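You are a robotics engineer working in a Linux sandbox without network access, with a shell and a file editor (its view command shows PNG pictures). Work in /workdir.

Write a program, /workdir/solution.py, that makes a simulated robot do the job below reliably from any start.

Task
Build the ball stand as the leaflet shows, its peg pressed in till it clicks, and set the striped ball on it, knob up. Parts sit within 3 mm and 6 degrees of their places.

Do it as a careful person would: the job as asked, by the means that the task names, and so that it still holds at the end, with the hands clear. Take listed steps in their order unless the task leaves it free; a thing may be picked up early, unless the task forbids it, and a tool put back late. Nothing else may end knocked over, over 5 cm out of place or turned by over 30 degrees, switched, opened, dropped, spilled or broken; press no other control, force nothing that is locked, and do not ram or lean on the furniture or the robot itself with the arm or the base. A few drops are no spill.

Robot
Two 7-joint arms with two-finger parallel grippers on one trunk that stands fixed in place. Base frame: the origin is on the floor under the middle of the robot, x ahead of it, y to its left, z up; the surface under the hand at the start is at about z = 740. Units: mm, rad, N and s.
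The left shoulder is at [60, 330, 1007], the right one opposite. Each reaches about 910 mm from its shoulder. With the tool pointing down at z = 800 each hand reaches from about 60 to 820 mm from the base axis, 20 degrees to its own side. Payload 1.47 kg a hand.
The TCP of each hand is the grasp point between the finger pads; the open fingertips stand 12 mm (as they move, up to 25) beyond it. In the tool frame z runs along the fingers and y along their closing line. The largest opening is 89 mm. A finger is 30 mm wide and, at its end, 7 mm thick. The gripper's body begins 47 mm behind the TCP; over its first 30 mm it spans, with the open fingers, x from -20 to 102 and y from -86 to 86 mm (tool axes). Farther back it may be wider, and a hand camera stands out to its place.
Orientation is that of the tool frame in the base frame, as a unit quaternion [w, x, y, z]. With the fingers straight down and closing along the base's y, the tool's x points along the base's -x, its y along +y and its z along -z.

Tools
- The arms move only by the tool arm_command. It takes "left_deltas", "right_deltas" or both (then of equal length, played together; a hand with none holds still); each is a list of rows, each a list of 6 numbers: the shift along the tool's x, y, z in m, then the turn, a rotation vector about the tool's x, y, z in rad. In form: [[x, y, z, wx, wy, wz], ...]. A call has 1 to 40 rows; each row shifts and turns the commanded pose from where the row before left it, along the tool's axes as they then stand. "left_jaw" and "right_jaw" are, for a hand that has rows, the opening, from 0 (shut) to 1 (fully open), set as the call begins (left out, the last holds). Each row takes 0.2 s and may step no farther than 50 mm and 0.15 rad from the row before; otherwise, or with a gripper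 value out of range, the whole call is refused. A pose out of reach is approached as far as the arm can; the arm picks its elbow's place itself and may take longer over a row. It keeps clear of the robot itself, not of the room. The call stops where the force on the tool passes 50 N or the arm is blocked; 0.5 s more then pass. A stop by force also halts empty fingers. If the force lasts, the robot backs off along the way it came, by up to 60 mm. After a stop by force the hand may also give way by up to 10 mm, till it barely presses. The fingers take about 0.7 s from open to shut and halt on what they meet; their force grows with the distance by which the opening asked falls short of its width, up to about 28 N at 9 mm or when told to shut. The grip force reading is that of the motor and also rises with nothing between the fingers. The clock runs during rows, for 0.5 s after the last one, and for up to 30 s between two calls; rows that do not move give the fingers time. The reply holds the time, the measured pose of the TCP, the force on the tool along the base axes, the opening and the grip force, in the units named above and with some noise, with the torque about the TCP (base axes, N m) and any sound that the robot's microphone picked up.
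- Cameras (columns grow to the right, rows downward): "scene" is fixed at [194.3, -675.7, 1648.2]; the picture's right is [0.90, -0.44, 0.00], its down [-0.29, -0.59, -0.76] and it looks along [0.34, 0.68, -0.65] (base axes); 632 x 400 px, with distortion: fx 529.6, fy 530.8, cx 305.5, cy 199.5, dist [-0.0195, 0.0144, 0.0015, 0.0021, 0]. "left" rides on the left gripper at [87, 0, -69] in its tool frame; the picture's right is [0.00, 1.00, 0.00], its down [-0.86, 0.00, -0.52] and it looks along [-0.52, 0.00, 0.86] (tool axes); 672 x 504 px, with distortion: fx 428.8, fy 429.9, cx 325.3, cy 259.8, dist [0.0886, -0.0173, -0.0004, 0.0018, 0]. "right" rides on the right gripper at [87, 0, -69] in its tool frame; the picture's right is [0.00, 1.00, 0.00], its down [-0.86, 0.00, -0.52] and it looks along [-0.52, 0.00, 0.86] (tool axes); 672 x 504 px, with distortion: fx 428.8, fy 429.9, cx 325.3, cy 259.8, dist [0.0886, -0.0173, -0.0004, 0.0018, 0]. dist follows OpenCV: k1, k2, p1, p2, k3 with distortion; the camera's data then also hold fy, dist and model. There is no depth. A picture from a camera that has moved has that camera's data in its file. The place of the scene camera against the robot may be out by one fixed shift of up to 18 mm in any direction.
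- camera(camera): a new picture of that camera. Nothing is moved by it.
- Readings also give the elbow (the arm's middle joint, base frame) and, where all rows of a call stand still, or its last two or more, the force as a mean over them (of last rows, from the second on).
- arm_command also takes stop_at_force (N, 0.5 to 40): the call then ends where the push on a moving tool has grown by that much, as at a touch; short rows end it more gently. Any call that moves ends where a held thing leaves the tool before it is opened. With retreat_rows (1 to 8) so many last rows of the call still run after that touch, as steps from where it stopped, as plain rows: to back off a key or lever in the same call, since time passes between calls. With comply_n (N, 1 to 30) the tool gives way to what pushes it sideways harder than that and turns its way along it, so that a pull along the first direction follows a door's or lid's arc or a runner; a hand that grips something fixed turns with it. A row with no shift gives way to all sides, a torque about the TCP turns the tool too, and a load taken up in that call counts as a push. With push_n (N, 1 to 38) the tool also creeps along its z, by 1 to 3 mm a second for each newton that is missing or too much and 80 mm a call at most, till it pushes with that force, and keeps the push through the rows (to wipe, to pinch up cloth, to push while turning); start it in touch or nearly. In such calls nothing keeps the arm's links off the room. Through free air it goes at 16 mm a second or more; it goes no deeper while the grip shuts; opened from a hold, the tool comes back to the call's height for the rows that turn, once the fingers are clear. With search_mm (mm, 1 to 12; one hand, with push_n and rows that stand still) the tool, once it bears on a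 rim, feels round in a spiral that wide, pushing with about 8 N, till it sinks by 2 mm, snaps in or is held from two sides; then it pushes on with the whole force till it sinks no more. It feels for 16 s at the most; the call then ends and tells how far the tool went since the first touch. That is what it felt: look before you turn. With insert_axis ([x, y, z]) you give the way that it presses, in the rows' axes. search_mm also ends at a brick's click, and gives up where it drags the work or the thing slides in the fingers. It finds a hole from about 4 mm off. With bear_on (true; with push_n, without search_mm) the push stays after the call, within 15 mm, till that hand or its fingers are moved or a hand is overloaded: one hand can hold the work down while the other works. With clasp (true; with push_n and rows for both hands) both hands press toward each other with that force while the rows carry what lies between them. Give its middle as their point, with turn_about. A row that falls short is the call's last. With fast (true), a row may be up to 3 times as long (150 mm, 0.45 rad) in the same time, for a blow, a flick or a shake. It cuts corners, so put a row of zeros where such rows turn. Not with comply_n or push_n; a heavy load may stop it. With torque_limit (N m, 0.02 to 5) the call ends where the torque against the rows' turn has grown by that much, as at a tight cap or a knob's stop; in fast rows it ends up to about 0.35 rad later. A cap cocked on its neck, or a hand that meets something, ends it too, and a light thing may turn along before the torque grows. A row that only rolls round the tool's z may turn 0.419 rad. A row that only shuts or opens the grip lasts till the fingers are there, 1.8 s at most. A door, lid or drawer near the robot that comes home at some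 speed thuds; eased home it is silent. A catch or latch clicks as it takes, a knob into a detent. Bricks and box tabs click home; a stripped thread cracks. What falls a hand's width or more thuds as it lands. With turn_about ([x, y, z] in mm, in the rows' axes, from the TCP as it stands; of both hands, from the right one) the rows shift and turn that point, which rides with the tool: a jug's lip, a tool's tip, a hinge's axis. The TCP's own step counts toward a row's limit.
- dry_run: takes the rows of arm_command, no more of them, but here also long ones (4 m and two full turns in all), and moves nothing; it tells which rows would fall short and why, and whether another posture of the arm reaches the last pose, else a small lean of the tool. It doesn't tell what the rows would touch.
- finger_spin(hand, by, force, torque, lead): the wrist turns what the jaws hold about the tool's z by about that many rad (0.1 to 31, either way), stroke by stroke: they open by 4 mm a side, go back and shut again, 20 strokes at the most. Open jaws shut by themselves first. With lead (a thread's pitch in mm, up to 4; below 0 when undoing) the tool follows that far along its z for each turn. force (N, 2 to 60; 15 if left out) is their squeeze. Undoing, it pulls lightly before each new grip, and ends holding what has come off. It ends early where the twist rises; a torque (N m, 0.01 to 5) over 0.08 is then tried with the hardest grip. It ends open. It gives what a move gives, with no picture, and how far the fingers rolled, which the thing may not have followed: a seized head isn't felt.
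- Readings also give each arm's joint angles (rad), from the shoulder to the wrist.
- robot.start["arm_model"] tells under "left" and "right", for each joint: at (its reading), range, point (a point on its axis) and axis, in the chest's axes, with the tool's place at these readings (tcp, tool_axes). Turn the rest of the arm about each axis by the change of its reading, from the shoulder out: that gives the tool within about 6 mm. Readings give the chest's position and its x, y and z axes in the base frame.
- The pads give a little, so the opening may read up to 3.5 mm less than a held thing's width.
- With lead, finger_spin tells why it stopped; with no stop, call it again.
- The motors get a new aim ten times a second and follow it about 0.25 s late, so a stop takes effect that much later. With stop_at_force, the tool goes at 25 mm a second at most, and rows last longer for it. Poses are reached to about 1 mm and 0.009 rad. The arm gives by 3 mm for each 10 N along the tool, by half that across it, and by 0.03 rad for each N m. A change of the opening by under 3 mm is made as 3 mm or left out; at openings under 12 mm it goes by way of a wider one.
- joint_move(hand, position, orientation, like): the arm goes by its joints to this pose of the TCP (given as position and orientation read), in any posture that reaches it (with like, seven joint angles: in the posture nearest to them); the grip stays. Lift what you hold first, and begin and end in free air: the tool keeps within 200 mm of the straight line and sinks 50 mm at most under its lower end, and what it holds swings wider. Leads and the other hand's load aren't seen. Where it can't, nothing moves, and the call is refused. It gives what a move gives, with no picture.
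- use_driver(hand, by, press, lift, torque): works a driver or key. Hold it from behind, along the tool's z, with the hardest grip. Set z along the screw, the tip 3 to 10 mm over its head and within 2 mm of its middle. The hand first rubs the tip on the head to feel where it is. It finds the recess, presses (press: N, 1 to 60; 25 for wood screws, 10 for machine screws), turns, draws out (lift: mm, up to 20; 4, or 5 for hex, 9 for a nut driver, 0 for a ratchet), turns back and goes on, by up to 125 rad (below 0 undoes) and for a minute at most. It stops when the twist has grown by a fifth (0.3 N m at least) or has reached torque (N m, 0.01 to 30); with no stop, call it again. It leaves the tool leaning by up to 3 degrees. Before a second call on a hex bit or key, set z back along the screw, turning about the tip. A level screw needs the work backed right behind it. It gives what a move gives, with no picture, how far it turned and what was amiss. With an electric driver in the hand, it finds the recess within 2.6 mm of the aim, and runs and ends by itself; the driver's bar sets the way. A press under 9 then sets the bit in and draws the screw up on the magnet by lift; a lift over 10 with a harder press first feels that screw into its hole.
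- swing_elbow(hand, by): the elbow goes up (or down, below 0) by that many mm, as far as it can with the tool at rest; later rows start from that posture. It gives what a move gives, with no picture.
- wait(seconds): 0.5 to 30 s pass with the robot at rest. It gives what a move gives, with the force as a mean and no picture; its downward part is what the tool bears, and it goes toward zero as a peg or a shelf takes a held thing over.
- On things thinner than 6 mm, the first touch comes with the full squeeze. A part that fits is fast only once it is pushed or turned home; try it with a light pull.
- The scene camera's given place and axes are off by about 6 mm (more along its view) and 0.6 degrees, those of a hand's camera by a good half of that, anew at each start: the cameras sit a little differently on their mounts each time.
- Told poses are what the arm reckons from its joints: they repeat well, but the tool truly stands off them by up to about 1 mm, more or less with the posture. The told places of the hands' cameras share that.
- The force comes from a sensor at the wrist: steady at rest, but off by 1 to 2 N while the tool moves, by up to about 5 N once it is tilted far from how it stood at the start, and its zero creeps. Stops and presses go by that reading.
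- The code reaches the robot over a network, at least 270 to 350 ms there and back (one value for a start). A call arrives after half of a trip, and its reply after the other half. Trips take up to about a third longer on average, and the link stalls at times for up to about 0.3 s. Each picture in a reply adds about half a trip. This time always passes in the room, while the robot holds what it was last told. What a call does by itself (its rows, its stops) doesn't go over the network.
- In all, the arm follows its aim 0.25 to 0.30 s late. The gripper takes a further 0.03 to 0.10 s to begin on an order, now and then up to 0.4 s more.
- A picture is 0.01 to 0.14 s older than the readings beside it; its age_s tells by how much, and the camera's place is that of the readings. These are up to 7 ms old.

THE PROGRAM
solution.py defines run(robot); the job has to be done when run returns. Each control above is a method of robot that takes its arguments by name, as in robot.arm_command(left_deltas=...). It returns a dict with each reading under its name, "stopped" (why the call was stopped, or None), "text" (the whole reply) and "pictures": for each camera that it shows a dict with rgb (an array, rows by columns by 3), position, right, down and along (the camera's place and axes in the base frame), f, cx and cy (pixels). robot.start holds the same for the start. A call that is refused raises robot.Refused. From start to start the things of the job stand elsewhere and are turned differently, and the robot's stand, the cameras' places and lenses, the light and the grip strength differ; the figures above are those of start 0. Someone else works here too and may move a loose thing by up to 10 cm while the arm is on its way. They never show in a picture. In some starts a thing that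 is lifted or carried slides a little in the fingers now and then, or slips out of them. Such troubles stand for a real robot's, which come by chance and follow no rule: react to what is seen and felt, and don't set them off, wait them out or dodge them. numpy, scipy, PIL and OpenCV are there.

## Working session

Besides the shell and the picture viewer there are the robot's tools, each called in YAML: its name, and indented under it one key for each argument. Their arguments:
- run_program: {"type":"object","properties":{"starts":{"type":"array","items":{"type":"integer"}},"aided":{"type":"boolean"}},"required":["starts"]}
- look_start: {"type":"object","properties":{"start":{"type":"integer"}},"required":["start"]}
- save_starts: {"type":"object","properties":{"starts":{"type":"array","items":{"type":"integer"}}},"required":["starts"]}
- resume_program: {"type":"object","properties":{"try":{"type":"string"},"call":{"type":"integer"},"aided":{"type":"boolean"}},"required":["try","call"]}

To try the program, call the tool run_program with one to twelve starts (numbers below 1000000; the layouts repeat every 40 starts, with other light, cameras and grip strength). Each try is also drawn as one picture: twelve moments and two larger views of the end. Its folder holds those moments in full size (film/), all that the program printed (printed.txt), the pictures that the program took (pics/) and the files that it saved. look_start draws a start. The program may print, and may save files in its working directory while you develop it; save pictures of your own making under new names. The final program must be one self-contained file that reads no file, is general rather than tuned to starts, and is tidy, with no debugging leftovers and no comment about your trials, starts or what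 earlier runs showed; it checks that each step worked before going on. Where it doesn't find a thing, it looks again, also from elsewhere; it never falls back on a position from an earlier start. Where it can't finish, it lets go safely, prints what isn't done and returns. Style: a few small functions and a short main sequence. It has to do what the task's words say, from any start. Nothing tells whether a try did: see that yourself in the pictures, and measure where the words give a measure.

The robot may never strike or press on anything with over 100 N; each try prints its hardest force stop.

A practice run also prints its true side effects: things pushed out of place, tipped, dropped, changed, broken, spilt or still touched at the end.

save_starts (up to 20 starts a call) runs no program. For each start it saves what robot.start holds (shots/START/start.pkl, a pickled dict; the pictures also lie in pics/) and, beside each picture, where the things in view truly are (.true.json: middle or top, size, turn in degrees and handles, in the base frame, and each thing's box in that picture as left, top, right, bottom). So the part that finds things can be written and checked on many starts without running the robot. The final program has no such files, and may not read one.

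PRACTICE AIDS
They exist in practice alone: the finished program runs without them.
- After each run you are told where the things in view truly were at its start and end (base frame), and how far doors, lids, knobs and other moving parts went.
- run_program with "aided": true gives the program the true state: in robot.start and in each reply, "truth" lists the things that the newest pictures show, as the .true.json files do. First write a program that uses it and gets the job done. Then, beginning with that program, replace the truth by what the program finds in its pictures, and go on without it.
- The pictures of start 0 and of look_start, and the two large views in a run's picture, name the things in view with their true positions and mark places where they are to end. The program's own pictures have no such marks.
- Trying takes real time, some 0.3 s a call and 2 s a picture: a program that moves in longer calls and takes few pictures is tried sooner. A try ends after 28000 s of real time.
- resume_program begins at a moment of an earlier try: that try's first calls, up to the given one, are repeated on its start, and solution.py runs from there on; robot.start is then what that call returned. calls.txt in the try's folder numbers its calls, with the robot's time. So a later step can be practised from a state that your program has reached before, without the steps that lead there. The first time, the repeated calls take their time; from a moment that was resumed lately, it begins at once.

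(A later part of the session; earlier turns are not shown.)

```bash
cd /workdir/runs; cat 025_start176/printed.txt; tail -5 025_start176/calls.txt; grep -v "picture\|  call" 025_start176/log.txt | cut -c1-170 | tail -50; free -m; dmesg 2>/dev/null | tail -5
```

```text
88 203.8 s camera
89 210.1 s arm_command
90 210.3 s camera
91 214.7 s arm_command
92 217.2 s joint_move
 517 adopt post 0.89 0.82 18.01 [ 0.01 -0.02  0.    0.   -0.   89.96]
 528 adopt post 0.91 0.82 18.0 [-0.   -0.01  0.   -0.   -0.   89.98]
 538 adopt post 0.81 0.89 17.99 [-0.01  0.    0.    0.    0.   89.92]
 540 still leaflet 0.64 | vs truth [-27.    3.5  -0.9] yaw 0.1 tilt 27.0/0.0
 552 still ball 0.85 | vs truth [ 0.2 -0.7  0.1] yaw -17.0 tilt 0.3/0.0
 560 adopt top ring 0.91 0.91 0.51 [-0.06  0.01  0.14  0.02  0.31 -0.01]
 560 still top ring 0.91 | vs truth [ 0.5  0.  -0. ] yaw 0.1 tilt 0.0/0.0
 568 adopt block 0.95 0.95 0.17 [ 0.04  0.03  0.07  0.07 -0.14  0.02]
 568 still block 0.95 | vs truth [-0.1 -0.5  0. ] yaw 0.0 tilt 0.0/0.0
 575 adopt cork ring 0.93 0.93 0.34 [-0.06  0.08  0.21  0.15  0.1   0.  ]
 575 still cork ring 0.93 | vs truth [-0.  -0.6  0. ] yaw -0.7 tilt 0.0/0.0
 587 adopt post 0.9 0.9 0.13 [ 0.02  0.04  0.12  0.04 -0.03  0.01]
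 587 still post 0.9 | vs truth [0.1 0.2 0. ] yaw 0.2 tilt 0.0/0.0
 596 adopt post 0.89 0.9 0.39 [ 0.01  0.07  0.35  0.13 -0.03 -0.04]
 596 still post 0.89 | vs truth [-0.5 -0.6  0. ] yaw -0.9 tilt 0.0/0.0
 608 adopt post 0.91 0.91 0.25 [ 0.02  0.03  0.23  0.05 -0.03 -0.02]
 608 still post 0.91 | vs truth [0.1 0.1 0. ] yaw -0.5 tilt 0.0/0.0
 617 adopt post 0.89 0.89 0.13 [-0.03  0.02  0.12  0.03  0.03  0.02]
 617 still post 0.89 | vs truth [-0.2  0.2  0. ] yaw 0.5 tilt 0.0/0.0
 626 adopt peg 0.79 0.79 0.41 [-0.39 -0.03 -0.06 -0.08  1.18  0.  ]
 626 still peg 0.79 | vs truth [ 0.  -0.3  0. ] yaw -0.9 tilt 90.0/91.0
 626 THING leaflet [829.79 260.78 740.  ] yaw -7.9 tilt 27.0 new | vs truth [-27.    3.5  -0.9] yaw 0.1 tilt 27.0/0.0
 626 THING ball [ 740.59 -166.71  788.05] yaw 0.0 tilt 0.3 new | vs truth [ 0.2 -0.7  0.1] yaw -17.0 tilt 0.3/0.0
 626 THING top ring [ 873.51 -185.98  740.  ] yaw 0.1 tilt 0.0 new | vs truth [ 0.5  0.  -0. ] yaw 0.1 tilt 0.0/0.0
 626 THING block [ 624.9  -155.51  740.  ] yaw 0.0 tilt 0.0 new | vs truth [-0.1 -0.5  0. ] yaw 0.0 tilt 0.0/0.0
 626 THING cork ring [ 674.96 -315.58  740.01] yaw -0.7 tilt 0.0 new | vs truth [-0.  -0.6  0. ] yaw -0.7 tilt 0.0/0.0
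 626 THING post [656.14 160.15 740.  ] yaw -30.8 tilt 0.0 new | vs truth [0.1 0.2 0. ] yaw 0.2 tilt 0.0/0.0
 626 THING post [739.54 192.44 740.01] yaw -99.9 tilt 0.0 new | vs truth [-0.5 -0.6  0. ] yaw -0.9 tilt 0.0/0.0
 626 THING post [651.14 217.12 740.01] yaw -93.5 tilt 0.0 new | vs truth [0.1 0.1 0. ] yaw -0.5 tilt 0.0/0.0
 626 THING post [608.77 227.16 740.  ] yaw -141.5 tilt 0.0 new | vs truth [-0.2  0.2  0. ] yaw 0.5 tilt 0.0/0.0
 626 THING peg [556.33 -94.93 748.  ] yaw 32.1 tilt 90.0 new | vs truth [ 0.  -0.3  0. ] yaw -0.9 tilt 90.0/91.0
 744 still ball 0.87 | vs truth [ 0.2 -0.7  0.1] yaw -17.0 tilt 0.3/0.0
 748 adopt top ring 0.9 0.9 0.67 [-0.14  0.    0.29  0.02  0.31  0.02]
 748 still top ring 0.9 | vs truth [0.5 0.1 0. ] yaw 0.1 tilt 0.0/0.0
 751 adopt block 0.94 0.94 0.25 [ 0.05  0.03  0.12  0.08 -0.22  0.  ]
 751 still block 0.94 | vs truth [-0.  -0.4  0. ] yaw 0.0 tilt 0.0/0.0
 754 adopt cork ring 0.93 0.93 0.48 [-0.11  0.08  0.3   0.15  0.21  0.  ]
 754 still cork ring 0.93 | vs truth [-0.  -0.5  0. ] yaw -0.7 tilt 0.0/0.0
 758 adopt post 0.89 0.9 0.22 [ 0.05  0.03  0.2   0.02 -0.07  0.01]
 758 still post 0.89 | vs truth [0.1 0.2 0. ] yaw 0.2 tilt 0.0/0.0
 760 adopt post 0.89 0.9 0.45 [ 0.05  0.03  0.42  0.08 -0.08  0.01]
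 760 still post 0.89 | vs truth [-0.5 -0.5  0. ] yaw -0.8 tilt 0.0/0.0
 764 adopt post 0.9 0.9 0.31 [ 0.02  0.05  0.28  0.09 -0.04 -0.  ]
 764 still post 0.9 | vs truth [0.1 0.1 0. ] yaw -0.6 tilt 0.0/0.0
 774 adopt post 0.9 0.9 0.23 [-0.02  0.02  0.21  0.04  0.02 -0.01]
 774 still post 0.9 | vs truth [-0.3  0.2  0. ] yaw 0.4 tilt 0.0/0.0
 780 adopt peg 0.78 0.79 0.39 [-0.37 -0.02 -0.04 -0.04  1.01  0.  ]
 780 still peg 0.78 | vs truth [ 0.  -0.2  0. ] yaw -0.5 tilt 90.0/91.0
 898 find lower rail try_out 9 0.91 [644.92  95.44 752.  ]
 898 find lower rail try_askew 9 0.91 [644.92  95.44 752.  ]
               total        used        free      shared  buff/cache   available
Mem:            3984         392        3359          13         473        3591
Swap:              0           0           0
```

```bash
cd /workdir/runs/025_start151; grep "MOVE\|TROUBLE\|SEAT\|SWING\|dry\|THING ball" log.txt | cut -c1-170 | awk '/MOVE top ring/{f=1} f'; tail -3 log.txt | cut -c1-200
```

```text
2538 MOVE top ring right final cost 2.0 [ 757. -141.  740.] tilt 0 lean 0 -> [383. 239. 814.] tilt 0 lean 0
2599 SEAT top ring 0 -0.33 [ 0.53 -0.74  0.33  0.58  0.3  -0.08]
2620 MOVE ball right stop cost 12.6 [ 683. -309.  789.] tilt 125 lean 17 -> [384. 240. 856.] tilt 60 lean 50
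2682 TROUBLE the ball has slid in the fingers
2824 THING ball [ 682.23 -296.29  788.3 ] yaw -16.4 tilt 96.4 new | vs truth [ 2.7  1.3 -0.4] yaw -9.4 tilt 96.4/96.0
2824 MOVE ball right final cost 13.9 [ 682. -296.  788.] tilt 96 lean 47 -> [385. 240. 856.] tilt 0 lean 50
2837 dry right hand would fall short: row 28 (row 28: the arm would meet the other arm; short by 50.0 mm and 0.0 rad; no clear posture reaches the last pose from here; it
2837 MOVE ball right final cost 15.4 [ 682. -296.  788.] tilt 96 lean 57 -> [385. 240. 856.] tilt 0 lean 40
2879 TROUBLE the ball slipped out of the fingers
3018 THING ball [502.44 139.21 788.07] yaw 12.7 tilt 57.7 new | vs truth [2.  1.1 0.3] yaw -14.3 tilt 57.7/58.0
3018 MOVE ball left final cost 4.3 [502. 139. 788.] tilt 58 lean 28 -> [385. 240. 856.] tilt 0 lean 30
3063 TROUBLE the ball slipped out of the fingers
3207 THING ball [578.76 161.8  788.66] yaw 6.6 tilt 125.0 new | vs truth [1.7 1.1 0.7] yaw 4.6 tilt 125.0/124.0
3222 MOVE ball left stop cost 11.8 [579. 162. 789.] tilt 125 lean 7 -> [383. 241. 856.] tilt 60 lean 60
3247 TROUBLE the ball is not where it should be
3398 THING ball [578.71 161.96 788.65] yaw 6.7 tilt 124.8 new | vs truth [1.7 1.3 0.8] yaw 4.7 tilt 124.8/124.0
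3413 MOVE ball left stop cost 11.8 [579. 162. 789.] tilt 125 lean 7 -> [383. 241. 856.] tilt 60 lean 60
3438 TROUBLE the fingers did not get round the ball
3438   call l 1974.1 [663.7 136.7 851.1] err [-0.3 -0.2 -0.6  0.   0.   0. ] F [0.4, -0.4, 1.2] open 33.6 0.0   
3438 TROUBLE the fingers did not get round the ball
3441   call l 1978.3 [ 430.2  479.9 1030.9] err [ 0.2  0.1 -0.9  0.2 -0.1 -0.1] F [0.4, -0.5, 0.5] open 88.5 0.1   
```

```bash
cd /workdir; ls dev runs | tail -80; wc -l dev/p*.py
```

```text
014_start34
014_start9
015_start0
015_start13
015_start18
015_start2
015_start20
015_start5
016_start40
016_start42
016_start49
016_start53
016_start56
016_start58
017_start45
017_start54
017_start67
017_start71
017_start75
017_start76
017_start78
017_start96
018_start41
018_start44
018_start46
018_start47
018_start48
018_start50
018_start51
018_start63
018_start73
018_start74
018_start77
018_start85
019_start43
019_start52
019_start55
019_start57
019_start59
019_start60
019_start61
019_start62
019_start64
019_start65
019_start90
019_start91
021_start90
022_start62
022_start66
022_start68
022_start69
022_start70
022_start72
022_start79
022_start90
023_start66
024_start100
024_start103
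024_start106
024_start109
024_start113
024_start114
024_start117
024_start122
024_start127
024_start128
024_start133
024_start136
025_start140
025_start141
025_start145
025_start149
025_start151
025_start155
025_start158
025_start161
025_start167
025_start170
025_start176
025_start179
  108 dev/p0_head.py
  205 dev/p1_shapes.py
  225 dev/p2_vision.py
  150 dev/p3_detect.py
  145 dev/p4_arm.py
  144 dev/p5_plan.py
  545 dev/p6_job.py
 1522 total
```

```bash
cd /workdir; grep -n -E "find|still|THING" runs/025_start176/log.txt | cut -c1-220 | head -100
```

```text
47: 208 find leaflet try_out 3 0.89 [888.09 250.88 872.09]
48: 221 find sphere try_out 9 0.91 [ 742.31 -164.84  787.61]
49: 245 find top ring try_out 9 0.84 [ 873.11 -183.66  745.  ]
50: 275 find lower rail try_out 3 0.38 None
51: 306 find cross rail try_out 3 0.38 None
52: 318 find block try_out 2 0.92 [ 622.54 -155.58  752.  ]
53: 325 find cork ring try_out 1 0.9 [ 672.71 -315.76  747.  ]
54: 359 find post try_out 18 0.74 [653.15 155.77 782.  ]
55: 393 find post try_out 18 0.68 [732.99 192.31 782.  ]
56: 422 find post try_out 18 0.6 [648.18 212.22 782.  ]
57: 441 find post try_out 18 0.56 [605.83 222.11 782.  ]
58: 458 find peg try_out 12 0.81 [ 542.23 -102.25  748.  ]
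65: 540 still leaflet 0.64 | vs truth [-27.    3.5  -0.9] yaw 0.1 tilt 27.0/0.0
66: 552 still ball 0.85 | vs truth [ 0.2 -0.7  0.1] yaw -17.0 tilt 0.3/0.0
68: 560 still top ring 0.91 | vs truth [ 0.5  0.  -0. ] yaw 0.1 tilt 0.0/0.0
70: 568 still block 0.95 | vs truth [-0.1 -0.5  0. ] yaw 0.0 tilt 0.0/0.0
72: 575 still cork ring 0.93 | vs truth [-0.  -0.6  0. ] yaw -0.7 tilt 0.0/0.0
74: 587 still post 0.9 | vs truth [0.1 0.2 0. ] yaw 0.2 tilt 0.0/0.0
76: 596 still post 0.89 | vs truth [-0.5 -0.6  0. ] yaw -0.9 tilt 0.0/0.0
78: 608 still post 0.91 | vs truth [0.1 0.1 0. ] yaw -0.5 tilt 0.0/0.0
80: 617 still post 0.89 | vs truth [-0.2  0.2  0. ] yaw 0.5 tilt 0.0/0.0
82: 626 still peg 0.79 | vs truth [ 0.  -0.3  0. ] yaw -0.9 tilt 90.0/91.0
83: 626 THING leaflet [829.79 260.78 740.  ] yaw -7.9 tilt 27.0 new | vs truth [-27.    3.5  -0.9] yaw 0.1 tilt 27.0/0.0
84: 626 THING ball [ 740.59 -166.71  788.05] yaw 0.0 tilt 0.3 new | vs truth [ 0.2 -0.7  0.1] yaw -17.0 tilt 0.3/0.0
85: 626 THING top ring [ 873.51 -185.98  740.  ] yaw 0.1 tilt 0.0 new | vs truth [ 0.5  0.  -0. ] yaw 0.1 tilt 0.0/0.0
86: 626 THING block [ 624.9  -155.51  740.  ] yaw 0.0 tilt 0.0 new | vs truth [-0.1 -0.5  0. ] yaw 0.0 tilt 0.0/0.0
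87: 626 THING cork ring [ 674.96 -315.58  740.01] yaw -0.7 tilt 0.0 new | vs truth [-0.  -0.6  0. ] yaw -0.7 tilt 0.0/0.0
88: 626 THING post [656.14 160.15 740.  ] yaw -30.8 tilt 0.0 new | vs truth [0.1 0.2 0. ] yaw 0.2 tilt 0.0/0.0
89: 626 THING post [739.54 192.44 740.01] yaw -99.9 tilt 0.0 new | vs truth [-0.5 -0.6  0. ] yaw -0.9 tilt 0.0/0.0
90: 626 THING post [651.14 217.12 740.01] yaw -93.5 tilt 0.0 new | vs truth [0.1 0.1 0. ] yaw -0.5 tilt 0.0/0.0
91: 626 THING post [608.77 227.16 740.  ] yaw -141.5 tilt 0.0 new | vs truth [-0.2  0.2  0. ] yaw 0.5 tilt 0.0/0.0
92: 626 THING peg [556.33 -94.93 748.  ] yaw 32.1 tilt 90.0 new | vs truth [ 0.  -0.3  0. ] yaw -0.9 tilt 90.0/91.0
135: 744 still ball 0.87 | vs truth [ 0.2 -0.7  0.1] yaw -17.0 tilt 0.3/0.0
137: 748 still top ring 0.9 | vs truth [0.5 0.1 0. ] yaw 0.1 tilt 0.0/0.0
139: 751 still block 0.94 | vs truth [-0.  -0.4  0. ] yaw 0.0 tilt 0.0/0.0
141: 754 still cork ring 0.93 | vs truth [-0.  -0.5  0. ] yaw -0.7 tilt 0.0/0.0
143: 758 still post 0.89 | vs truth [0.1 0.2 0. ] yaw 0.2 tilt 0.0/0.0
145: 760 still post 0.89 | vs truth [-0.5 -0.5  0. ] yaw -0.8 tilt 0.0/0.0
147: 764 still post 0.9 | vs truth [0.1 0.1 0. ] yaw -0.6 tilt 0.0/0.0
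149: 774 still post 0.9 | vs truth [-0.3  0.2  0. ] yaw 0.4 tilt 0.0/0.0
151: 780 still peg 0.78 | vs truth [ 0.  -0.2  0. ] yaw -0.5 tilt 90.0/91.0
152: 898 find lower rail try_out 9 0.91 [644.92  95.44 752.  ]
153: 898 find lower rail try_askew 9 0.91 [644.92  95.44 752.  ]
```

```bash
cd /workdir; cat dev/p0_head.py dev/p1_shapes.py
```

```text
"""Builds the ball stand of the leaflet and sets the striped ball on it.

Every part is a small solid model that is fitted to the edges in the hand cameras' pictures. From the fitted parts
the program tells which of the leaflet's steps is next, picks an arm and a grasp that are clear of everything else,
and fits the part by sight and touch. After a setback it looks the table over again and goes on from what it finds.

Lengths are in mm and poses are 4 x 4 matrices in the base frame. The main sequence, run(), is at the end.
"""
import contextlib
import functools
import itertools
from dataclasses import dataclass

import cv2
import numpy as np
from scipy.ndimage import maximum_filter1d
from scipy.spatial.transform import Rotation

TABLE = 740.0
X, Y, Z = np.eye(3)


class Trouble(Exception):
    """A step did not work out."""


# ---------------------------------------------------------------- poses

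def shift(x=0.0, y=0.0, z=0.0):
    pose = np.eye(4)
    pose[:3, 3] = x, y, z
    return pose


def twist(step):
    """The pose made of a shift (mm) and a rotation vector (rad)."""
    pose = shift(*step[:3])
    pose[:3, :3] = cv2.Rodrigues(np.array(step[3:], float))[0]
    return pose


def untwist(pose):
    return np.r_[pose[:3, 3], Rotation.from_matrix(pose[:3, :3]).as_rotvec()]


def turn(axis, degrees):
    return twist(np.r_[0, 0, 0, np.radians(degrees) * axis])


def inverse(pose):
    return np.linalg.inv(pose)


def apply(pose, points):
    return points @ pose[:3, :3].T + pose[:3, 3]


def unit(vectors):
    return vectors / np.maximum(np.linalg.norm(vectors, axis=-1, keepdims=True), 1e-9)


def angle(a, b):
    return np.degrees(np.arccos(np.clip(unit(a) @ unit(b), -1, 1)))


def heading(vector):
    return np.degrees(np.arctan2(vector[1], vector[0]))


def wrap(degrees):
    return (degrees + 180) % 360 - 180


def apart(a, b):
    """Distance and angle (degrees) between two poses."""
    step = untwist(inverse(a) @ b)
    return np.linalg.norm(step[:3]), np.degrees(np.linalg.norm(step[3:]))


def on_table(x, y, yaw=0.0):
    return shift(x, y, TABLE) @ turn(Z, yaw)


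def raised(pose, height):
    return shift(z=height) @ pose


def backed(pose, distance):
    return pose @ shift(z=-distance)


def tilt(pose):
    return angle(pose[:3, 2], Z)


def swing(a, b):
    """The shortest rotation vector that takes direction a to direction b."""
    return unit(np.cross(a, b)) * np.radians(angle(a, b))


def tool_pose(position, yaw, lean=(0, 0, 0)):
    """The tool pointing down, turned by yaw and then leant by a rotation vector."""
    return twist(np.r_[position, lean]) @ turn(Z, yaw) @ turn(Y, 180)


def yaw_and_lean(pose):
    lean = swing(-Z, pose[:3, 2])
    return heading(-(twist(np.r_[0, 0, 0, -lean]) @ pose)[:3, 0]), lean


# ---------------------------------------------------------------- shapes

BEVEL = 0.7  # radius of the rounded edges


class Shape:
    """Boxes (x0, x1, y0, y1, z0, z1), turned parts about z, a sphere and the rims of holes (x, y, r, z).

    A turned part is (inner radius, outer radius, z0, z1, chamfer at z0, chamfer at z1).
    """

    def __init__(self, boxes=(), turned=(), sphere=0, holes=(), spacing=1.5):
        self.boxes = np.sort(np.array(boxes, float).reshape(-1, 3, 2), axis=2)
        self.turned, self.sphere, self.holes, self.spacing = turned, sphere, holes, spacing
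        corners = [*self.boxes.transpose(0, 2, 1).reshape(-1, 3), *(sphere * directions(50) if sphere else [])]
        corners += [(s * r, s * r, z) for _, r, z0, z1, _, _ in turned for s, z in ((-1, z0), (1, z1))]
        self.low, self.high = np.min(corners, axis=0), np.max(corners, axis=0)
        self.middle, self.radius = (self.low + self.high) / 2, np.linalg.norm(self.high - self.low) / 2

    def distance(self, points):
        """Signed distance from the surface."""
        def signed(*gaps):
            return np.sqrt(sum(np.maximum(g, 0) ** 2 for g in gaps)) + np.minimum(np.maximum.reduce(gaps), 0)
        x, y, z = np.moveaxis(points, -1, 0)
        best = np.sqrt(x * x + y * y + z * z) - self.sphere if self.sphere else np.full(x.shape, np.inf)
        for box in self.boxes:
            best = np.minimum(best, signed(*(np.maximum(lo - v, v - hi) for v, (lo, hi) in zip((x, y, z), box))))
        for r0, r1, z0, z1, c0, c1 in self.turned:
            r = np.hypot(x, y)
            drum = signed(np.maximum((r0 or -r1) - r, r - r1), np.maximum(z0 - z, z - z1))
            best = np.minimum(best, np.maximum(drum, 0.7 * (r - r1 + np.maximum(z0 + c0 - z, z + c1 - z1))))
        return best

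    def surface(self):
        """Points spread over the surface."""
        parts = [self.sphere * directions(500)] if self.sphere else []
        for box in self.boxes:
            grid = np.stack(np.meshgrid(*(np.linspace(lo, hi, int((hi - lo) / (4 * self.spacing)) + 2)
                                          for lo, hi in box)), -1).reshape(-1, 3)
            parts.append(grid[((grid == box[:, 0]) | (grid == box[:, 1])).any(axis=1)])
        for r0, r1, z0, z1, _, _ in self.turned:
            parts += [circle(z * Z, r, 4 * self.spacing)[0] for r in np.linspace(max(r0, 1), r1, int(r1 - r0) // 8 + 2)
                      for z in np.linspace(z0, z1, int(z1 - z0) // 6 + 2)]
        return np.concatenate(parts)

    def pieces(self):
        """The corners of convex pieces that make up the shape."""
        found = [np.array(list(itertools.product(*box))) for box in self.boxes]
        for r0, r1, z0, z1, _, _ in self.turned:
            rims = np.stack([circle(z * Z, 1, 0.4)[0] * [r, r, 1] for r in (r0, r1) for z in (z0, z1)], axis=1)
            found += list(np.concatenate([rims, np.roll(rims, 1, axis=0)], axis=1)) if r0 else [rims.reshape(-1, 3)]
        return found + ([self.sphere * directions(300)] if self.sphere else [])

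    def creases(self):
        """Points on the fixed edges, their tangents and, where they are rounded, the sum of both faces' normals."""
        found = [np.zeros((3, 0, 3)), *(circle((x, y, z), r, self.spacing) for x, y, r, z in self.holes)]
        for r0, r1, z0, z1, c0, c1 in self.turned:
            rims = dict.fromkeys([(r0, z0), (r0, z1), (r1 - c0, z0), (r1, z0 + c0), (r1, z1 - c1), (r1 - c1, z1)])
            found += [circle(z * Z, r, self.spacing) for r, z in rims if r]
        for box, axis, i, j in itertools.product(self.boxes, range(3), (0, 1), (0, 1)):
            along, u, v = np.roll(np.eye(3), -axis, axis=0)
            corner = box[(axis + 1) % 3, i] * u + box[(axis + 2) % 3, j] * v
            points, tangents, _ = segment(corner + box[axis, 0] * along, corner + box[axis, 1] * along, self.spacing)
            filled = sum(self.distance(points + 0.1 * (a * u + b * v)) < 0 for a in (-1, 1) for b in (-1, 1))
            corner = np.outer(filled == 1, (2 * i - 1) * u + (2 * j - 1) * v)
            found.append([column[filled % 2 == 1] for column in (points, tangents, corner)])
        return [np.concatenate(column) for column in zip(*found)]

    def outline(self, eye):
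        """The edges and contours as seen from the eye, hidden ones included: points, tangents, and how far
        rounding moves each point in the picture."""
        found = [self.creases]
        for _, r, z0, z1, c0, c1 in self.turned:
            if np.hypot(*eye[:2]) > 1.1 * r:
                for side in (-1, 1):
                    foot = r * turn(Z, heading(eye) + side * np.degrees(np.arccos(r / np.hypot(*eye[:2]))))[:3, 0]
                    found.append(segment(foot + (z0 + c0) * Z, foot + (z1 - c1) * Z, self.spacing))
        if self.sphere:
            ratio = self.sphere / np.linalg.norm(eye)
            rim = circle(self.sphere * ratio * Z, self.sphere * np.sqrt(1 - ratio ** 2), self.spacing)
            found.append([apply(twist(np.r_[0, 0, 0, swing(Z, eye)]), column) for column in rim])
        points, tangents, corners = (np.concatenate(column) for column in zip(*found))
        across = unit(np.cross(tangents, eye - points))
        bulge = np.sum(across * corners, axis=1, keepdims=True)
        inset = np.where(np.abs(bulge) > 1, bulge - np.sign(bulge), 0.3 * bulge)
        return points, tangents, -BEVEL * inset * across


def circle(centre, radius, spacing):
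    t = np.linspace(0, 2 * np.pi, int(2 * np.pi * radius / spacing) + 4, endpoint=False)
    outward = np.c_[np.cos(t), np.sin(t), 0 * t]
    return centre + radius * outward, np.cross(Z, outward), 0 * outward


def segment(a, b, spacing):
    length = np.linalg.norm(b - a)
    points = a + np.outer(np.linspace(1.2, length - 1.2, int(max(length - 2.4, 0) / spacing) + 2), unit(b - a))
    return points, 0 * points + unit(b - a), 0 * points


def directions(count):
    """Evenly spread unit vectors."""
    z, t = np.linspace(-1, 1, count), np.arange(count) * np.pi * (3 - np.sqrt(5))
    return np.c_[np.sqrt(1 - z * z) * np.cos(t), np.sqrt(1 - z * z) * np.sin(t), z]


NECK = 54.0  # from the stand's middle to a post


def rail_shape(z0, z1):
    """A rail whose middle is cut away but for the layer from z0 to z1."""
    half = [(10.5, NECK - 9.5, -10, 10), (NECK - 9.5, NECK + 9.5, -4, 4), (NECK + 9.5, 76, -10, 10)]
    return Shape([(s * x0, s * x1, y0, y1, 0, 24) for x0, x1, y0, y1 in half for s in (-1, 1)]
                 + [(-10.5, 10.5, -10, 10, z0, z1)], holes=[(0, 0, 4, z0), (0, 0, 4, z1)])


SHAPES = {
    "lower rail": rail_shape(0, 12),
    "cross rail": rail_shape(12, 24),
    "peg": Shape(turned=[(0, 3.45, 0, 19, 1, 0), (0, 8, 19, 34.2, 0, 2.2)], spacing=1),
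    "post": Shape([(-9, 9, -9, -4.3, 0, 24.4), (-9, 9, 4.3, 9, 0, 24.4), (-9, 9, -9, 9, 24.4, 74)],
                  [(0, 4, 74, 84, 0, 1.6)]),
    "top ring": Shape(turned=[(36, 67, 0, 10, 0, 0)], spacing=2,
                      holes=[(*NECK * a, 4.75, z) for a in (X[:2], Y[:2], -X[:2], -Y[:2]) for z in (0, 10)]),
    "ball": Shape(turned=[(0, 12.5, 46.5, 50.5, 0, 0), (0, 8.9, 50.5, 74, 0, 1)], sphere=48, spacing=2),
    "sphere": Shape(sphere=48, spacing=2),
    "cork ring": Shape(turned=[(24, 36, 0, 14, 0, 0)], spacing=2),
    "block": Shape([(-25, 25, -25, 25, 0, 24)], holes=[(0, 0, 4, 24)], spacing=2),
    "leaflet": Shape([(0, 1, -210, 210, 0, 297)], spacing=6),
}
LEAFLET_BULK = Shape([(0, 170, -210, 210, 0, 297)])
ROUND = ("peg", "ball", "cork ring")

# The ways in which each kind of thing can lie on the table, the upright one first.
RAIL_RESTS = [np.eye(4), shift(0, 12, 10) @ turn(X, 90), shift(0, 0, 24) @ turn(X, 180)]
ON_END = shift(-12, 0, 76) @ turn(Y, 90)  # how a fallen rail is stood up on its way to being righted
RESTS = {
    "lower rail": RAIL_RESTS,
    "cross rail": RAIL_RESTS,
    "peg": [shift(-17, 0, 8) @ turn(Y, 90), shift(0, 0, 34) @ turn(Y, 180)],
    "post": [np.eye(4)] + [shift(-42, 0, 9) @ turn(Y, 90) @ turn(Z, a) for a in (0, 90)],
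    "top ring": [np.eye(4)],
    "ball": [shift(z=48), shift(z=48) @ turn(Y, 124)],
    "sphere": [shift(z=52)],
    "cork ring": [np.eye(4)],
    "block": [np.eye(4)],
    "leaflet": [turn(Y, 27)],
}


@dataclass(eq=False)
class Thing:
    kind: str
    pose: np.ndarray

    @property
    def shape(self):
        return SHAPES[self.kind]

    @property
    def middle(self):
        return apply(self.pose, self.shape.middle)

    @property
    def surface(self):
        return apply(self.pose, self.shape.surface)

    @property
    def solid(self):
        return LEAFLET_BULK if self.kind == "leaflet" else self.shape, self.pose


def nearness(points, solids, limit=30.0):
    """The distance of each point from the nearest of the (shape, pose) pairs, up to the limit."""
    flat = points.reshape(-1, 3)
    best = np.full(len(flat), float(limit))
    low, high = flat.min(axis=0, initial=np.inf), flat.max(axis=0, initial=-np.inf)
    for shape, pose in solids:
        middle = apply(pose, shape.middle)
        if np.linalg.norm(middle - np.clip(middle, low, high)) < shape.radius + limit:
            local = (flat - pose[:3, 3]) @ pose[:3, :3]
            near = ((local > shape.low - limit) & (local < shape.high + limit)).all(axis=1)
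            if near.any():
                best[near] = np.minimum(best[near], shape.distance(local[near]))
    return best.reshape(points.shape[:-1])


def fingertip(opening):
    """How far the fingertips stand beyond the TCP."""
    return np.interp(opening, [0, 8, 27, 36, 53, 71, 89], [24.5, 25, 25, 24.4, 22.2, 18.2, 12])


def finger_boxes(opening):
    half, tip = opening / 2, fingertip(opening)
    parts = [(15, 0, 7, -42, 0), (9, 0, 14, -42, -11), (16, 2, 19, -62, -40), (8, 15, 32, -75, -46)]
    return [(-x, x, s * (half + y0), s * (half + y1), tip + z0, tip + z1)
            for x, y0, y1, z0, z1 in parts for s in (-1, 1)]


CAMERA = shift(86.8, 0, -69.5) @ turn(Y, -31.13) @ turn(Z, 90)  # in the tool frame
```

```bash
cd /workdir; cat dev/p2_vision.py dev/p3_detect.py
```

```text
# ---------------------------------------------------------------- pictures

class Picture:
    """A hand camera's picture, with its colours referred to the grey of the table."""

    def __init__(self, data, arm):
        self.arm, self.fingers = arm, Shape(finger_boxes(arm.opening))
        self.told = camera_pose(data)
        self.tool = self.told @ inverse(arm.camera)
        self.focal = np.array([data["f"], data.get("fy", data["f"])])
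        self.centre = np.array([data["cx"], data["cy"]]) - 0.5
        self.lens = data.get("dist", np.zeros(5))
        self.sway = np.eye(4)
        rgb = cv2.GaussianBlur(np.asarray(data["rgb"], np.float32), (0, 0), 0.6)
        self.size = np.array(rgb.shape[1::-1])
        self.rgb = rgb / table_grey(rgb)
        red, green, blue = np.moveaxis(np.log(cv2.GaussianBlur(self.rgb, (0, 0), 0.8) + 0.1), -1, 0)
        self.maps = {"wood": ramp(red - blue, 0.12, 0.26) * ramp(red - green, 0.95, 0.75),
                     "red": ramp(red - green, 0.65, 0.9), "blue": ramp(blue - red, 0.35, 0.6)}
        stripes = cv2.medianBlur(self.maps["red"] + self.maps["blue"], 5)
        self.maps["paper"] = np.maximum.reduce([ramp(green, 0.4, 0.55), self.maps["wood"], stripes])
        self.maps["striped"] = np.minimum(stripes, cv2.dilate(cv2.medianBlur(self.maps["red"], 5), np.ones((71, 71))))

    @property
    def pose(self):
        return self.told @ self.arm.mount @ self.sway

    def project(self, points):
        """Pixels of the points, and which of them lie in the picture."""
        local = (points - self.pose[:3, 3]) @ self.pose[:3, :3]
        x, y = np.moveaxis(np.clip(local[..., :2] / np.maximum(local[..., 2:], 1), -1.5, 1.5), -1, 0)
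        k1, k2, p1, p2, k3 = self.lens
        r = x * x + y * y
        gain = 1 + r * (k1 + r * (k2 + r * k3))
        pixels = self.centre + self.focal * np.stack([x * gain + 2 * p1 * x * y + p2 * (r + 2 * x * x),
                                                      y * gain + p1 * (r + 2 * y * y) + 2 * p2 * x * y], -1)
        return pixels, (local[..., 2] > 20) & (r < 1.5) & ((pixels > 3) & (pixels < self.size - 4)).all(axis=-1)

    def covered(self, things, margin):
        """The pixels that the fingers or the things cover, widened by a margin."""
        mask = np.zeros(self.size[::-1], np.uint8)
        for shape, pose in [(self.fingers, self.tool), *solids(things)]:
            for piece in shape.pieces:
                pixels, seen = self.project(apply(pose, piece))
                if seen.any():
                    cv2.fillConvexPoly(mask, cv2.convexHull(np.round(pixels).astype(np.int32)), 1)
        return cv2.dilate(mask, cv2.getStructuringElement(cv2.MORPH_ELLIPSE, (2 * margin + 1,) * 2))

    def hidden(self, points, thing, scene):
        """Which points of the thing are out of sight."""
        eye = self.pose[:3, 3]
        toward, length = unit(eye - points)[:, None], np.linalg.norm(eye - points, axis=1)[:, None]
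        steps, near = np.r_[0.7, 1.5, 2.5, 4, 6:60:3, 60:200:6], np.arange(70, 150, 4.0)
        ray = points[:, None] + steps[:, None] * toward
        own = nearness(ray[:, :26], solids([thing]), 1) < -0.1
        others = (nearness(ray, solids(scene, thing), 2) < 0.6) & (steps < length - 15) & (steps > 1)
        fingers = (nearness(eye - near[:, None] * toward, [(self.fingers, self.tool)], 4) < 2.5) & (near < length)
        return own.any(axis=1) | others.any(axis=1) | fingers.any(axis=1)


def camera_pose(data):
    axes = Rotation.from_matrix(np.c_[data["right"], data["down"], data["along"]])
    return twist(np.r_[data["position"], axes.as_rotvec()])


def table_grey(rgb):
    """The median colour of the pixels that look most like the table."""
    pixels = rgb[:330:4, ::4].reshape(-1, 3) + 1
    tint = np.log(pixels[:, 0] / pixels[:, 2])
    return np.median(pixels[np.abs(tint - np.percentile(tint, 25)) < 0.1], axis=0)


def ramp(values, zero, one):
    return np.clip((values - zero) / (one - zero), 0, 1)


def sample(image, pixels):
    flat = pixels.reshape(-1, 2).astype(np.float32)
    padded = np.pad(flat, ((0, 512 - len(flat) % 512), (0, 0))).reshape(-1, 512, 2)
    values = cv2.remap(image, padded, None, cv2.INTER_LINEAR, borderMode=cv2.BORDER_REPLICATE)
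    return values.reshape(-1, *image.shape[2:])[:len(flat)].reshape(*pixels.shape[:-1], *image.shape[2:])


# ---------------------------------------------------------------- fitting models to edges

def visible_edges(picture, thing, scene):
    """Points on the thing's edges that the picture shows, and their tangents, in the thing's frame."""
    points, tangents, inset = thing.shape.outline(apply(inverse(thing.pose), picture.pose[:3, 3]))
    keep = picture.project(apply(thing.pose, points))[1]
    if keep.any():
        keep[keep] = ~picture.hidden(apply(thing.pose, points[keep]), thing, scene)
    return (points + inset)[keep], tangents[keep]


def sightings(group, pictures, scene):
    """Each picture and thing that it shows, with the visible edges."""
    scene = [*group, *(thing for thing in scene if thing not in group)]
    found = [(picture, thing, visible_edges(picture, thing, scene)) for picture in pictures for thing in group]
    return [entry for entry in found if len(entry[2][0]) > 5]


def match_edges(picture, pose, edges, reach):
    """Looks across each edge, reach pixels to either side, for the picture's edge.

    Returns the points, the change of their pixels across the edge for each mm, the offsets found and their weights.
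    """
    points = apply(pose, edges[0])
    pixels = picture.project(points)[0]
    jacobian = np.stack([picture.project(points + 0.1 * axis)[0] - pixels for axis in (X, Y, Z)], -1) / 0.1
    along = unit(np.einsum("nij,nj->ni", jacobian, edges[1] @ pose[:3, :3].T))
    across = np.c_[-along[:, 1], along[:, 0]]
    offsets = np.arange(-reach - 1.5, reach + 1.6, 0.5)
    line = pixels[:, None] + offsets[:, None] * across[:, None]
    profile = sum(sample(picture.rgb, line + t * along[:, None]) for t in (-1, 0, 1)) / 3
    change = (profile[:, 3:] - profile[:, :-3]) / 1.5
    offsets = offsets[:-3] + 0.75
    slope = np.sqrt(change.mean(axis=2) ** 2 + 3 * (change[..., 0] - change[..., 2]) ** 2)
    left, mid, right = slope[:, :-2], slope[:, 1:-1], slope[:, 2:]
    merit = np.sqrt(mid) * ((mid >= left) & (mid > right)) * np.exp(-(offsets[1:-1] / reach) ** 2)
    best = np.arange(len(points)), merit.argmax(axis=1)
    bend = np.maximum(2 * mid[best] - left[best] - right[best], 1e-6)
    offset = offsets[1:-1][best[1]] + 0.25 * np.clip((right[best] - left[best]) / bend, -1, 1)
    weight = ramp(mid[best], 0.025, 0.15) * (merit[best] > 0)
    return points, np.einsum("ni,nij->nj", across, jacobian), offset, weight


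def sensitivity(frame, points, gradients):
    """The change of the pixels for a small twist of the points in the given frame."""
    local, gradients = apply(inverse(frame), points), gradients @ frame[:3, :3]
    return np.c_[gradients, np.cross(local, gradients)]


def trust(offset, weight, reach):
    return weight / (1 + (offset / (0.3 * reach)) ** 2)


# How far a thing may be off, along (mm) and about (rad) three axes.
ON_TABLE = np.array([10, 10, 0.01, 1e-4, 1e-4, 0.3])
SLIDING = np.array([10, 10, 0.01, 1e-4, 1e-4, 1e-4])
ACROSS_PADS = np.array([0.01, 1, 0.01, 0.02, 1e-4, 0.003])
ALONG_PADS = np.array([0.3, 0.3, 0.75, 0.005, 0.02, 0.002])
ADRIFT = np.array([10, 10, 10, 1e-4, 1e-4, 1e-4])
FREE = np.array([10, 10, 10, 0.3, 0.3, 0.3])
FIXED = np.array([0.01, 0.01, 0.01, 1e-4, 1e-4, 1e-4])


def fit(group, pictures, scene, leeway=ON_TABLE, reaches=(8, 4, 2), frame=None):
    """Moves the things, as one body, onto their edges. The leeway is meant in the frame's axes."""
    frame = shift(*group[0].middle) if frame is None else frame
    local, total = [inverse(frame) @ thing.pose for thing in group], np.zeros(6)
    spin = np.r_[0, 0, 0, local[0][:3, 2]] * all(thing.kind in ROUND for thing in group)
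    stiffness = np.diag(leeway ** -2.0) + 1e8 * np.outer(spin, spin)
    for reach in reaches:
        seen = sightings(group, pictures, scene)
        for _ in range(3):
            normal, pull = stiffness, -stiffness @ total
            for picture, thing, edges in seen:
                points, gradients, offset, weight = match_edges(picture, thing.pose, edges, reach)
                rows = sensitivity(frame, points, gradients)
                weighted = rows.T * trust(offset, weight, reach)
                normal, pull = normal + weighted @ rows, pull + weighted @ offset
            total = total + np.linalg.solve(normal, pull)
            for thing, pose in zip(group, local):
                thing.pose = frame @ twist(total) @ pose
    return agreement(seen)


def agreement(seen, tolerance=1.5):
    """The share of the edges in sight that the pictures confirm; one half if there are none."""
    hits = count = 0
    for picture, thing, edges in seen:
        offset, weight = match_edges(picture, thing.pose, edges, 2 * tolerance)[2:]
        hits, count = hits + np.sum(np.sqrt(weight) * np.exp(-(offset / tolerance) ** 4)), count + len(offset)
    return (hits + 4) / (count + 8)


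def edge_count(seen):
    return sum(len(points) for _, _, (points, _) in seen)


def adopt(thing, pose, pictures, scene, leeway, frame=None, least=1.5, gain=0.04):
    """Fits the thing from another pose and keeps the result if it is clearly elsewhere and agrees clearly better.
    Returns the agreement."""
    trial, before = Thing(thing.kind, pose), agreement(sightings([thing], pictures, scene))
    after = fit([trial], pictures, [other for other in scene if other is not thing], leeway, (12, 6, 3, 2), frame)
    LOG('adopt', thing.kind, float(before), float(after), float(np.linalg.norm(trial.surface - thing.surface, axis=1).max()), D(thing.pose, trial.pose))
    if after < before + gain or np.linalg.norm(trial.surface - thing.surface, axis=1).max() < least:
        return before
    thing.pose = trial.pose
    return after


def solids(things, *but):
    return [(thing.shape, thing.pose) for thing in things if thing not in but]


def calibrate(arms, things, pictures, scene):
    """Finds how the cameras truly sit on the hands, from things on the table seen from many sides."""
    blocks = [*arms, *things, *pictures]
    leeway = np.concatenate([[3, 3, 6, 0.008, 0.008, 0.008]] * len(arms) + [ON_TABLE] * len(things)
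                            + [[0.2, 0.2, 0.2, 3e-4, 3e-4, 3e-4]] * len(pictures))
    total = np.zeros(len(leeway))
    total[:6 * len(arms)] = np.concatenate([untwist(arm.mount) for arm in arms])
    starts = {thing: (shift(*thing.middle), thing.pose) for thing in things}
    for reach in (12, 8, 4, 2):
        seen = sightings(things, pictures, scene)
        for _ in range(3):
            normal, pull = np.diag(1 / leeway ** 2), -total / leeway ** 2
            for picture, thing, edges in seen:
                points, gradients, offset, weight = match_edges(picture, thing.pose, edges, reach)
                by_camera = -sensitivity(picture.pose, points, gradients)
                rows = np.c_[by_camera, sensitivity(starts[thing][0], points, gradients), by_camera]
                index = np.concatenate([6 * blocks.index(b) + np.arange(6) for b in (picture.arm, thing, picture)])
                weighted = rows.T * trust(offset, weight * (points[:, 2] > TABLE + 2), reach)
                normal[np.ix_(index, index)] += weighted @ rows
                pull[index] += weighted @ offset
            total += np.linalg.solve(normal, pull)
            steps = dict(zip(blocks, map(twist, total.reshape(-1, 6))))
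            for arm in arms:
                arm.mount = steps[arm]
            for thing, (frame, pose) in starts.items():
                thing.pose = frame @ steps[thing] @ inverse(frame) @ pose
            for picture in pictures:
                picture.sway = steps[picture]


# ---------------------------------------------------------------- finding things

CELL = 2.5
PLAN = np.stack(np.meshgrid(np.arange(270, 980, CELL), np.arange(-530, 530, CELL), indexing="ij"), -1)

# What stands on the table, in the order in which it is sought, each thing hiding its pixels from the later ones.
INVENTORY = ["leaflet", "ball", "top ring", "lower rail", "cross rail", "block", "cork ring",
             "post", "post", "post", "post", "peg"]
COLOURS = {"leaflet": "paper", "sphere": "striped"}
YAWS = {"leaflet": range(-45, 46, 3), "sphere": [0], "top ring": [0], "cork ring": [0]}
# What a thing's outline from above leaves open, so that its edges have to tell.
DOUBTS = {kind: [turn(Z, a) for a in angles] for kind, angles in
          {"top ring": range(0, 90, 10), "post": range(0, 180, 30), "peg": (0, 180, 30, -30), "block": (0, 45)}.items()}
DOUBTS["sphere"] = [shift(x, y) for x in (0, -13, 13) for y in (0, -13, 13)]


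def layer(pictures, masks, colour, height):
    """For a level plane above the table, the share of the pictures that show the colour at each of its points."""
    points = np.dstack([PLAN, np.full(PLAN.shape[:2], TABLE + height)]).astype(np.float32)
    total = count = 0
    for picture, mask in zip(pictures, masks):
        pixels, seen = picture.project(points)
        seen = seen & (sample(mask, pixels) == 0)
        total, count = total + seen * sample(picture.maps[colour], pixels), count + seen
    return (total / (count + 0.7)).astype(np.float32)


def likely_places(kind, rest, pictures, masks, count=3):
    """The places and turns at which a section through the resting thing best matches the pictures."""
    thing = Thing(kind, rest)
    height = {"leaflet": 10, "sphere": 65, "peg": thing.middle[2]}.get(kind, min(thing.surface[:, 2].max() - 2, 70))
    evidence = layer(pictures, masks, COLOURS.get(kind, "wood"), height)
    span = np.arange(-1.0 * int(thing.shape.radius / CELL + 6), int(thing.shape.radius / CELL + 6) + 1) * CELL
    patch = np.stack(np.meshgrid(span, span, [height], indexing="ij"), -1)[:, :, 0]
    yaws = YAWS.get(kind, range(0, 360, int(400 / np.abs(thing.surface[:, :2]).max())))
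    scores = []
    for yaw in yaws:
        gap = nearness(apply(turn(Z, -yaw), patch), [thing.solid], 12)
        inside, around = gap < 0, (gap > 3) & (gap < 11)
        kernel = inside / inside.sum() - around / around.sum()
        scores.append(cv2.filter2D(evidence, -1, kernel.astype(np.float32), borderType=cv2.BORDER_CONSTANT))
    best, which, places = np.max(scores, axis=0), np.argmax(scores, axis=0), []
    least = max(0.6 * best.max(), 0.08)
    while len(places) < count and best.max() > least:
        peak = np.unravel_index(best.argmax(), best.shape)
        places.append(on_table(*PLAN[peak], yaws[which[peak]]))
        best[np.linalg.norm(PLAN - PLAN[peak], axis=-1) < 25] = 0
    return places


def best_views(thing, pictures, scene, count):
    """The pictures that show the most of the thing, from the nearest."""
    def worth(sighting):
        return -len(sighting[2][0]) / np.linalg.norm(sighting[0].pose[:3, 3] - thing.middle)
    return [picture for picture, _, _ in sorted(sightings([thing], pictures, scene), key=worth)[:count]]


def try_out(kind, pose, views, scene):
    """Fits a thing in each view alone, which needs no calibration. Returns its score and the best fit."""
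    trials = [Thing(kind, pose) for _ in views]
    leeway, reaches = ADRIFT if kind == "sphere" else ON_TABLE, (20, 8, 3) if kind in COLOURS else (9, 3)
    scores = [fit([trial], [view], scene, leeway, reaches) for trial, view in zip(trials, views)]
    return sum(scores) / max(len(scores), 2), trials[np.argmax(scores)]


def try_askew(kind, pose, views, scene):
    """Fits a thing at any height and tilt, as when it has fallen onto others. Returns its score and the fit."""
    trial = Thing(kind, raised(pose, 15))
    return fit([trial], views, scene, FREE, (30, 20, 12, 6, 3, 2)) - 0.15, trial


def find(kind, pictures, scene, fallen=False):
    """The thing of this kind that best fits what the scene does not yet explain, or None."""
    if kind == "ball":
        sphere = find("sphere", pictures, scene)
        return sphere and oriented(sphere, pictures, scene)
    masks = [picture.covered(scene, 5) for picture in pictures]
    guesses = []
    for rest in RESTS[kind] if fallen else RESTS[kind][:1]:
        for place in likely_places(kind, rest, pictures, masks):
            views = best_views(Thing(kind, place @ rest), pictures, scene, 4)
            guesses += [(place @ doubt @ rest, views) for doubt in DOUBTS.get(kind, [np.eye(4)]) if views]
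    score, best = 0.38, None
    for attempt in (try_out, try_askew) if fallen and kind in PINCHES else (try_out,):
        for pose, views in guesses if score < 0.55 else []:
            result, thing = attempt(kind, pose, views, scene)
            if result > score and nearness(thing.surface, solids(scene), 1).min() > -7:
                score, best = result, thing
        LOG('find', kind, attempt.__name__, len(guesses), float(score), best and best.middle)
    return best


def oriented(sphere, pictures, scene, *guesses):
    """The ball in this sphere: its axis is that of the three red and three blue stripes, with the knob at one end."""
    centre, normals = sphere.pose[:3, 3], directions(1500)
    points, total, count = centre + sphere.shape.sphere * normals, np.zeros(1500), np.full(1500, 0.3)
    for picture in pictures:
        pixels, seen = picture.project(points)
        seen &= np.sum(normals * unit(picture.pose[:3, 3] - points), axis=1) > 0.3
        if seen.any():
            seen[seen] = ~picture.hidden(points[seen], sphere, scene)
            total += seen * (sample(picture.maps["red"], pixels) - sample(picture.maps["blue"], pixels))
            count += seen

    def stripiness(pose):
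        local = normals @ pose[:3, :3]
        return abs(np.sum(total / count * np.exp(3j * np.arctan2(local[:, 1], local[:, 0]))))
    pose = max((twist(np.r_[centre, swing(Z, axis)]) for axis in directions(3000)[1500:]), key=stripiness)

    def support(trial):
        return (fit([trial], pictures, scene, FREE, (8, 4, 2)) - 0.4) * edge_count(sightings([trial], pictures, scene))
    trials = [Thing("ball", trial) for trial in (*guesses, pose, pose @ turn(X, 180))]
    return max((trial for trial in trials if apply(trial.pose, 70 * Z)[2] > TABLE), key=support)


def missing(things):
    kinds = list(INVENTORY)
    for thing in things:
        kinds.remove(thing.kind)
    return kinds


def refit(thing, pictures, scene):
    """Fits a known thing anew, also at another height or tilt if need be. Returns the agreement."""
    score = fit([thing], pictures, scene, FREE if thing.kind == "ball" else ON_TABLE, (12, 6, 3, 2))
    if thing.kind == "ball" and score > 0.4:
        others = [other for other in scene if other is not thing]
        thing.pose = oriented(Thing("sphere", shift(*thing.pose[:3, 3])), pictures, others, thing.pose).pose
        return agreement(sightings([thing], pictures, scene))
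    return score if thing.kind in ("ball", "leaflet") else recheck(thing, pictures, scene)


def recheck(thing, pictures, scene):
    return adopt(thing, thing.pose, pictures, scene, FREE, least=2.5, gain=0.1)


def settle_doubts(things, pictures, scene):
    """Tells which way the posts' slots and pins point and which rail has its notch up."""
    rails, posts = ([thing for thing in things if word in thing.kind] for word in ("rail", "post"))
    for thing in rails + posts:
        fit([thing], pictures, scene, ON_TABLE, (12, 6, 3, 2))
        pose, doubts = thing.pose, [RAIL_RESTS[2] if thing in rails else turn(Z, 90)]
        if thing in posts and tilt(pose) > 45:
            doubts += [shift(z=74) @ turn(X, 180) @ turn(Z, spin) for spin in (0, 90)]
        for doubt in doubts:
            adopt(thing, pose @ doubt, pictures, scene, ON_TABLE, gain=0.03)
    if len(rails) == 2 and all(tilt(rail.pose) > 170 for rail in rails):
        rails[0].pose, rails[1].pose = rails[1].pose @ RAIL_RESTS[2], rails[0].pose @ RAIL_RESTS[2]
```

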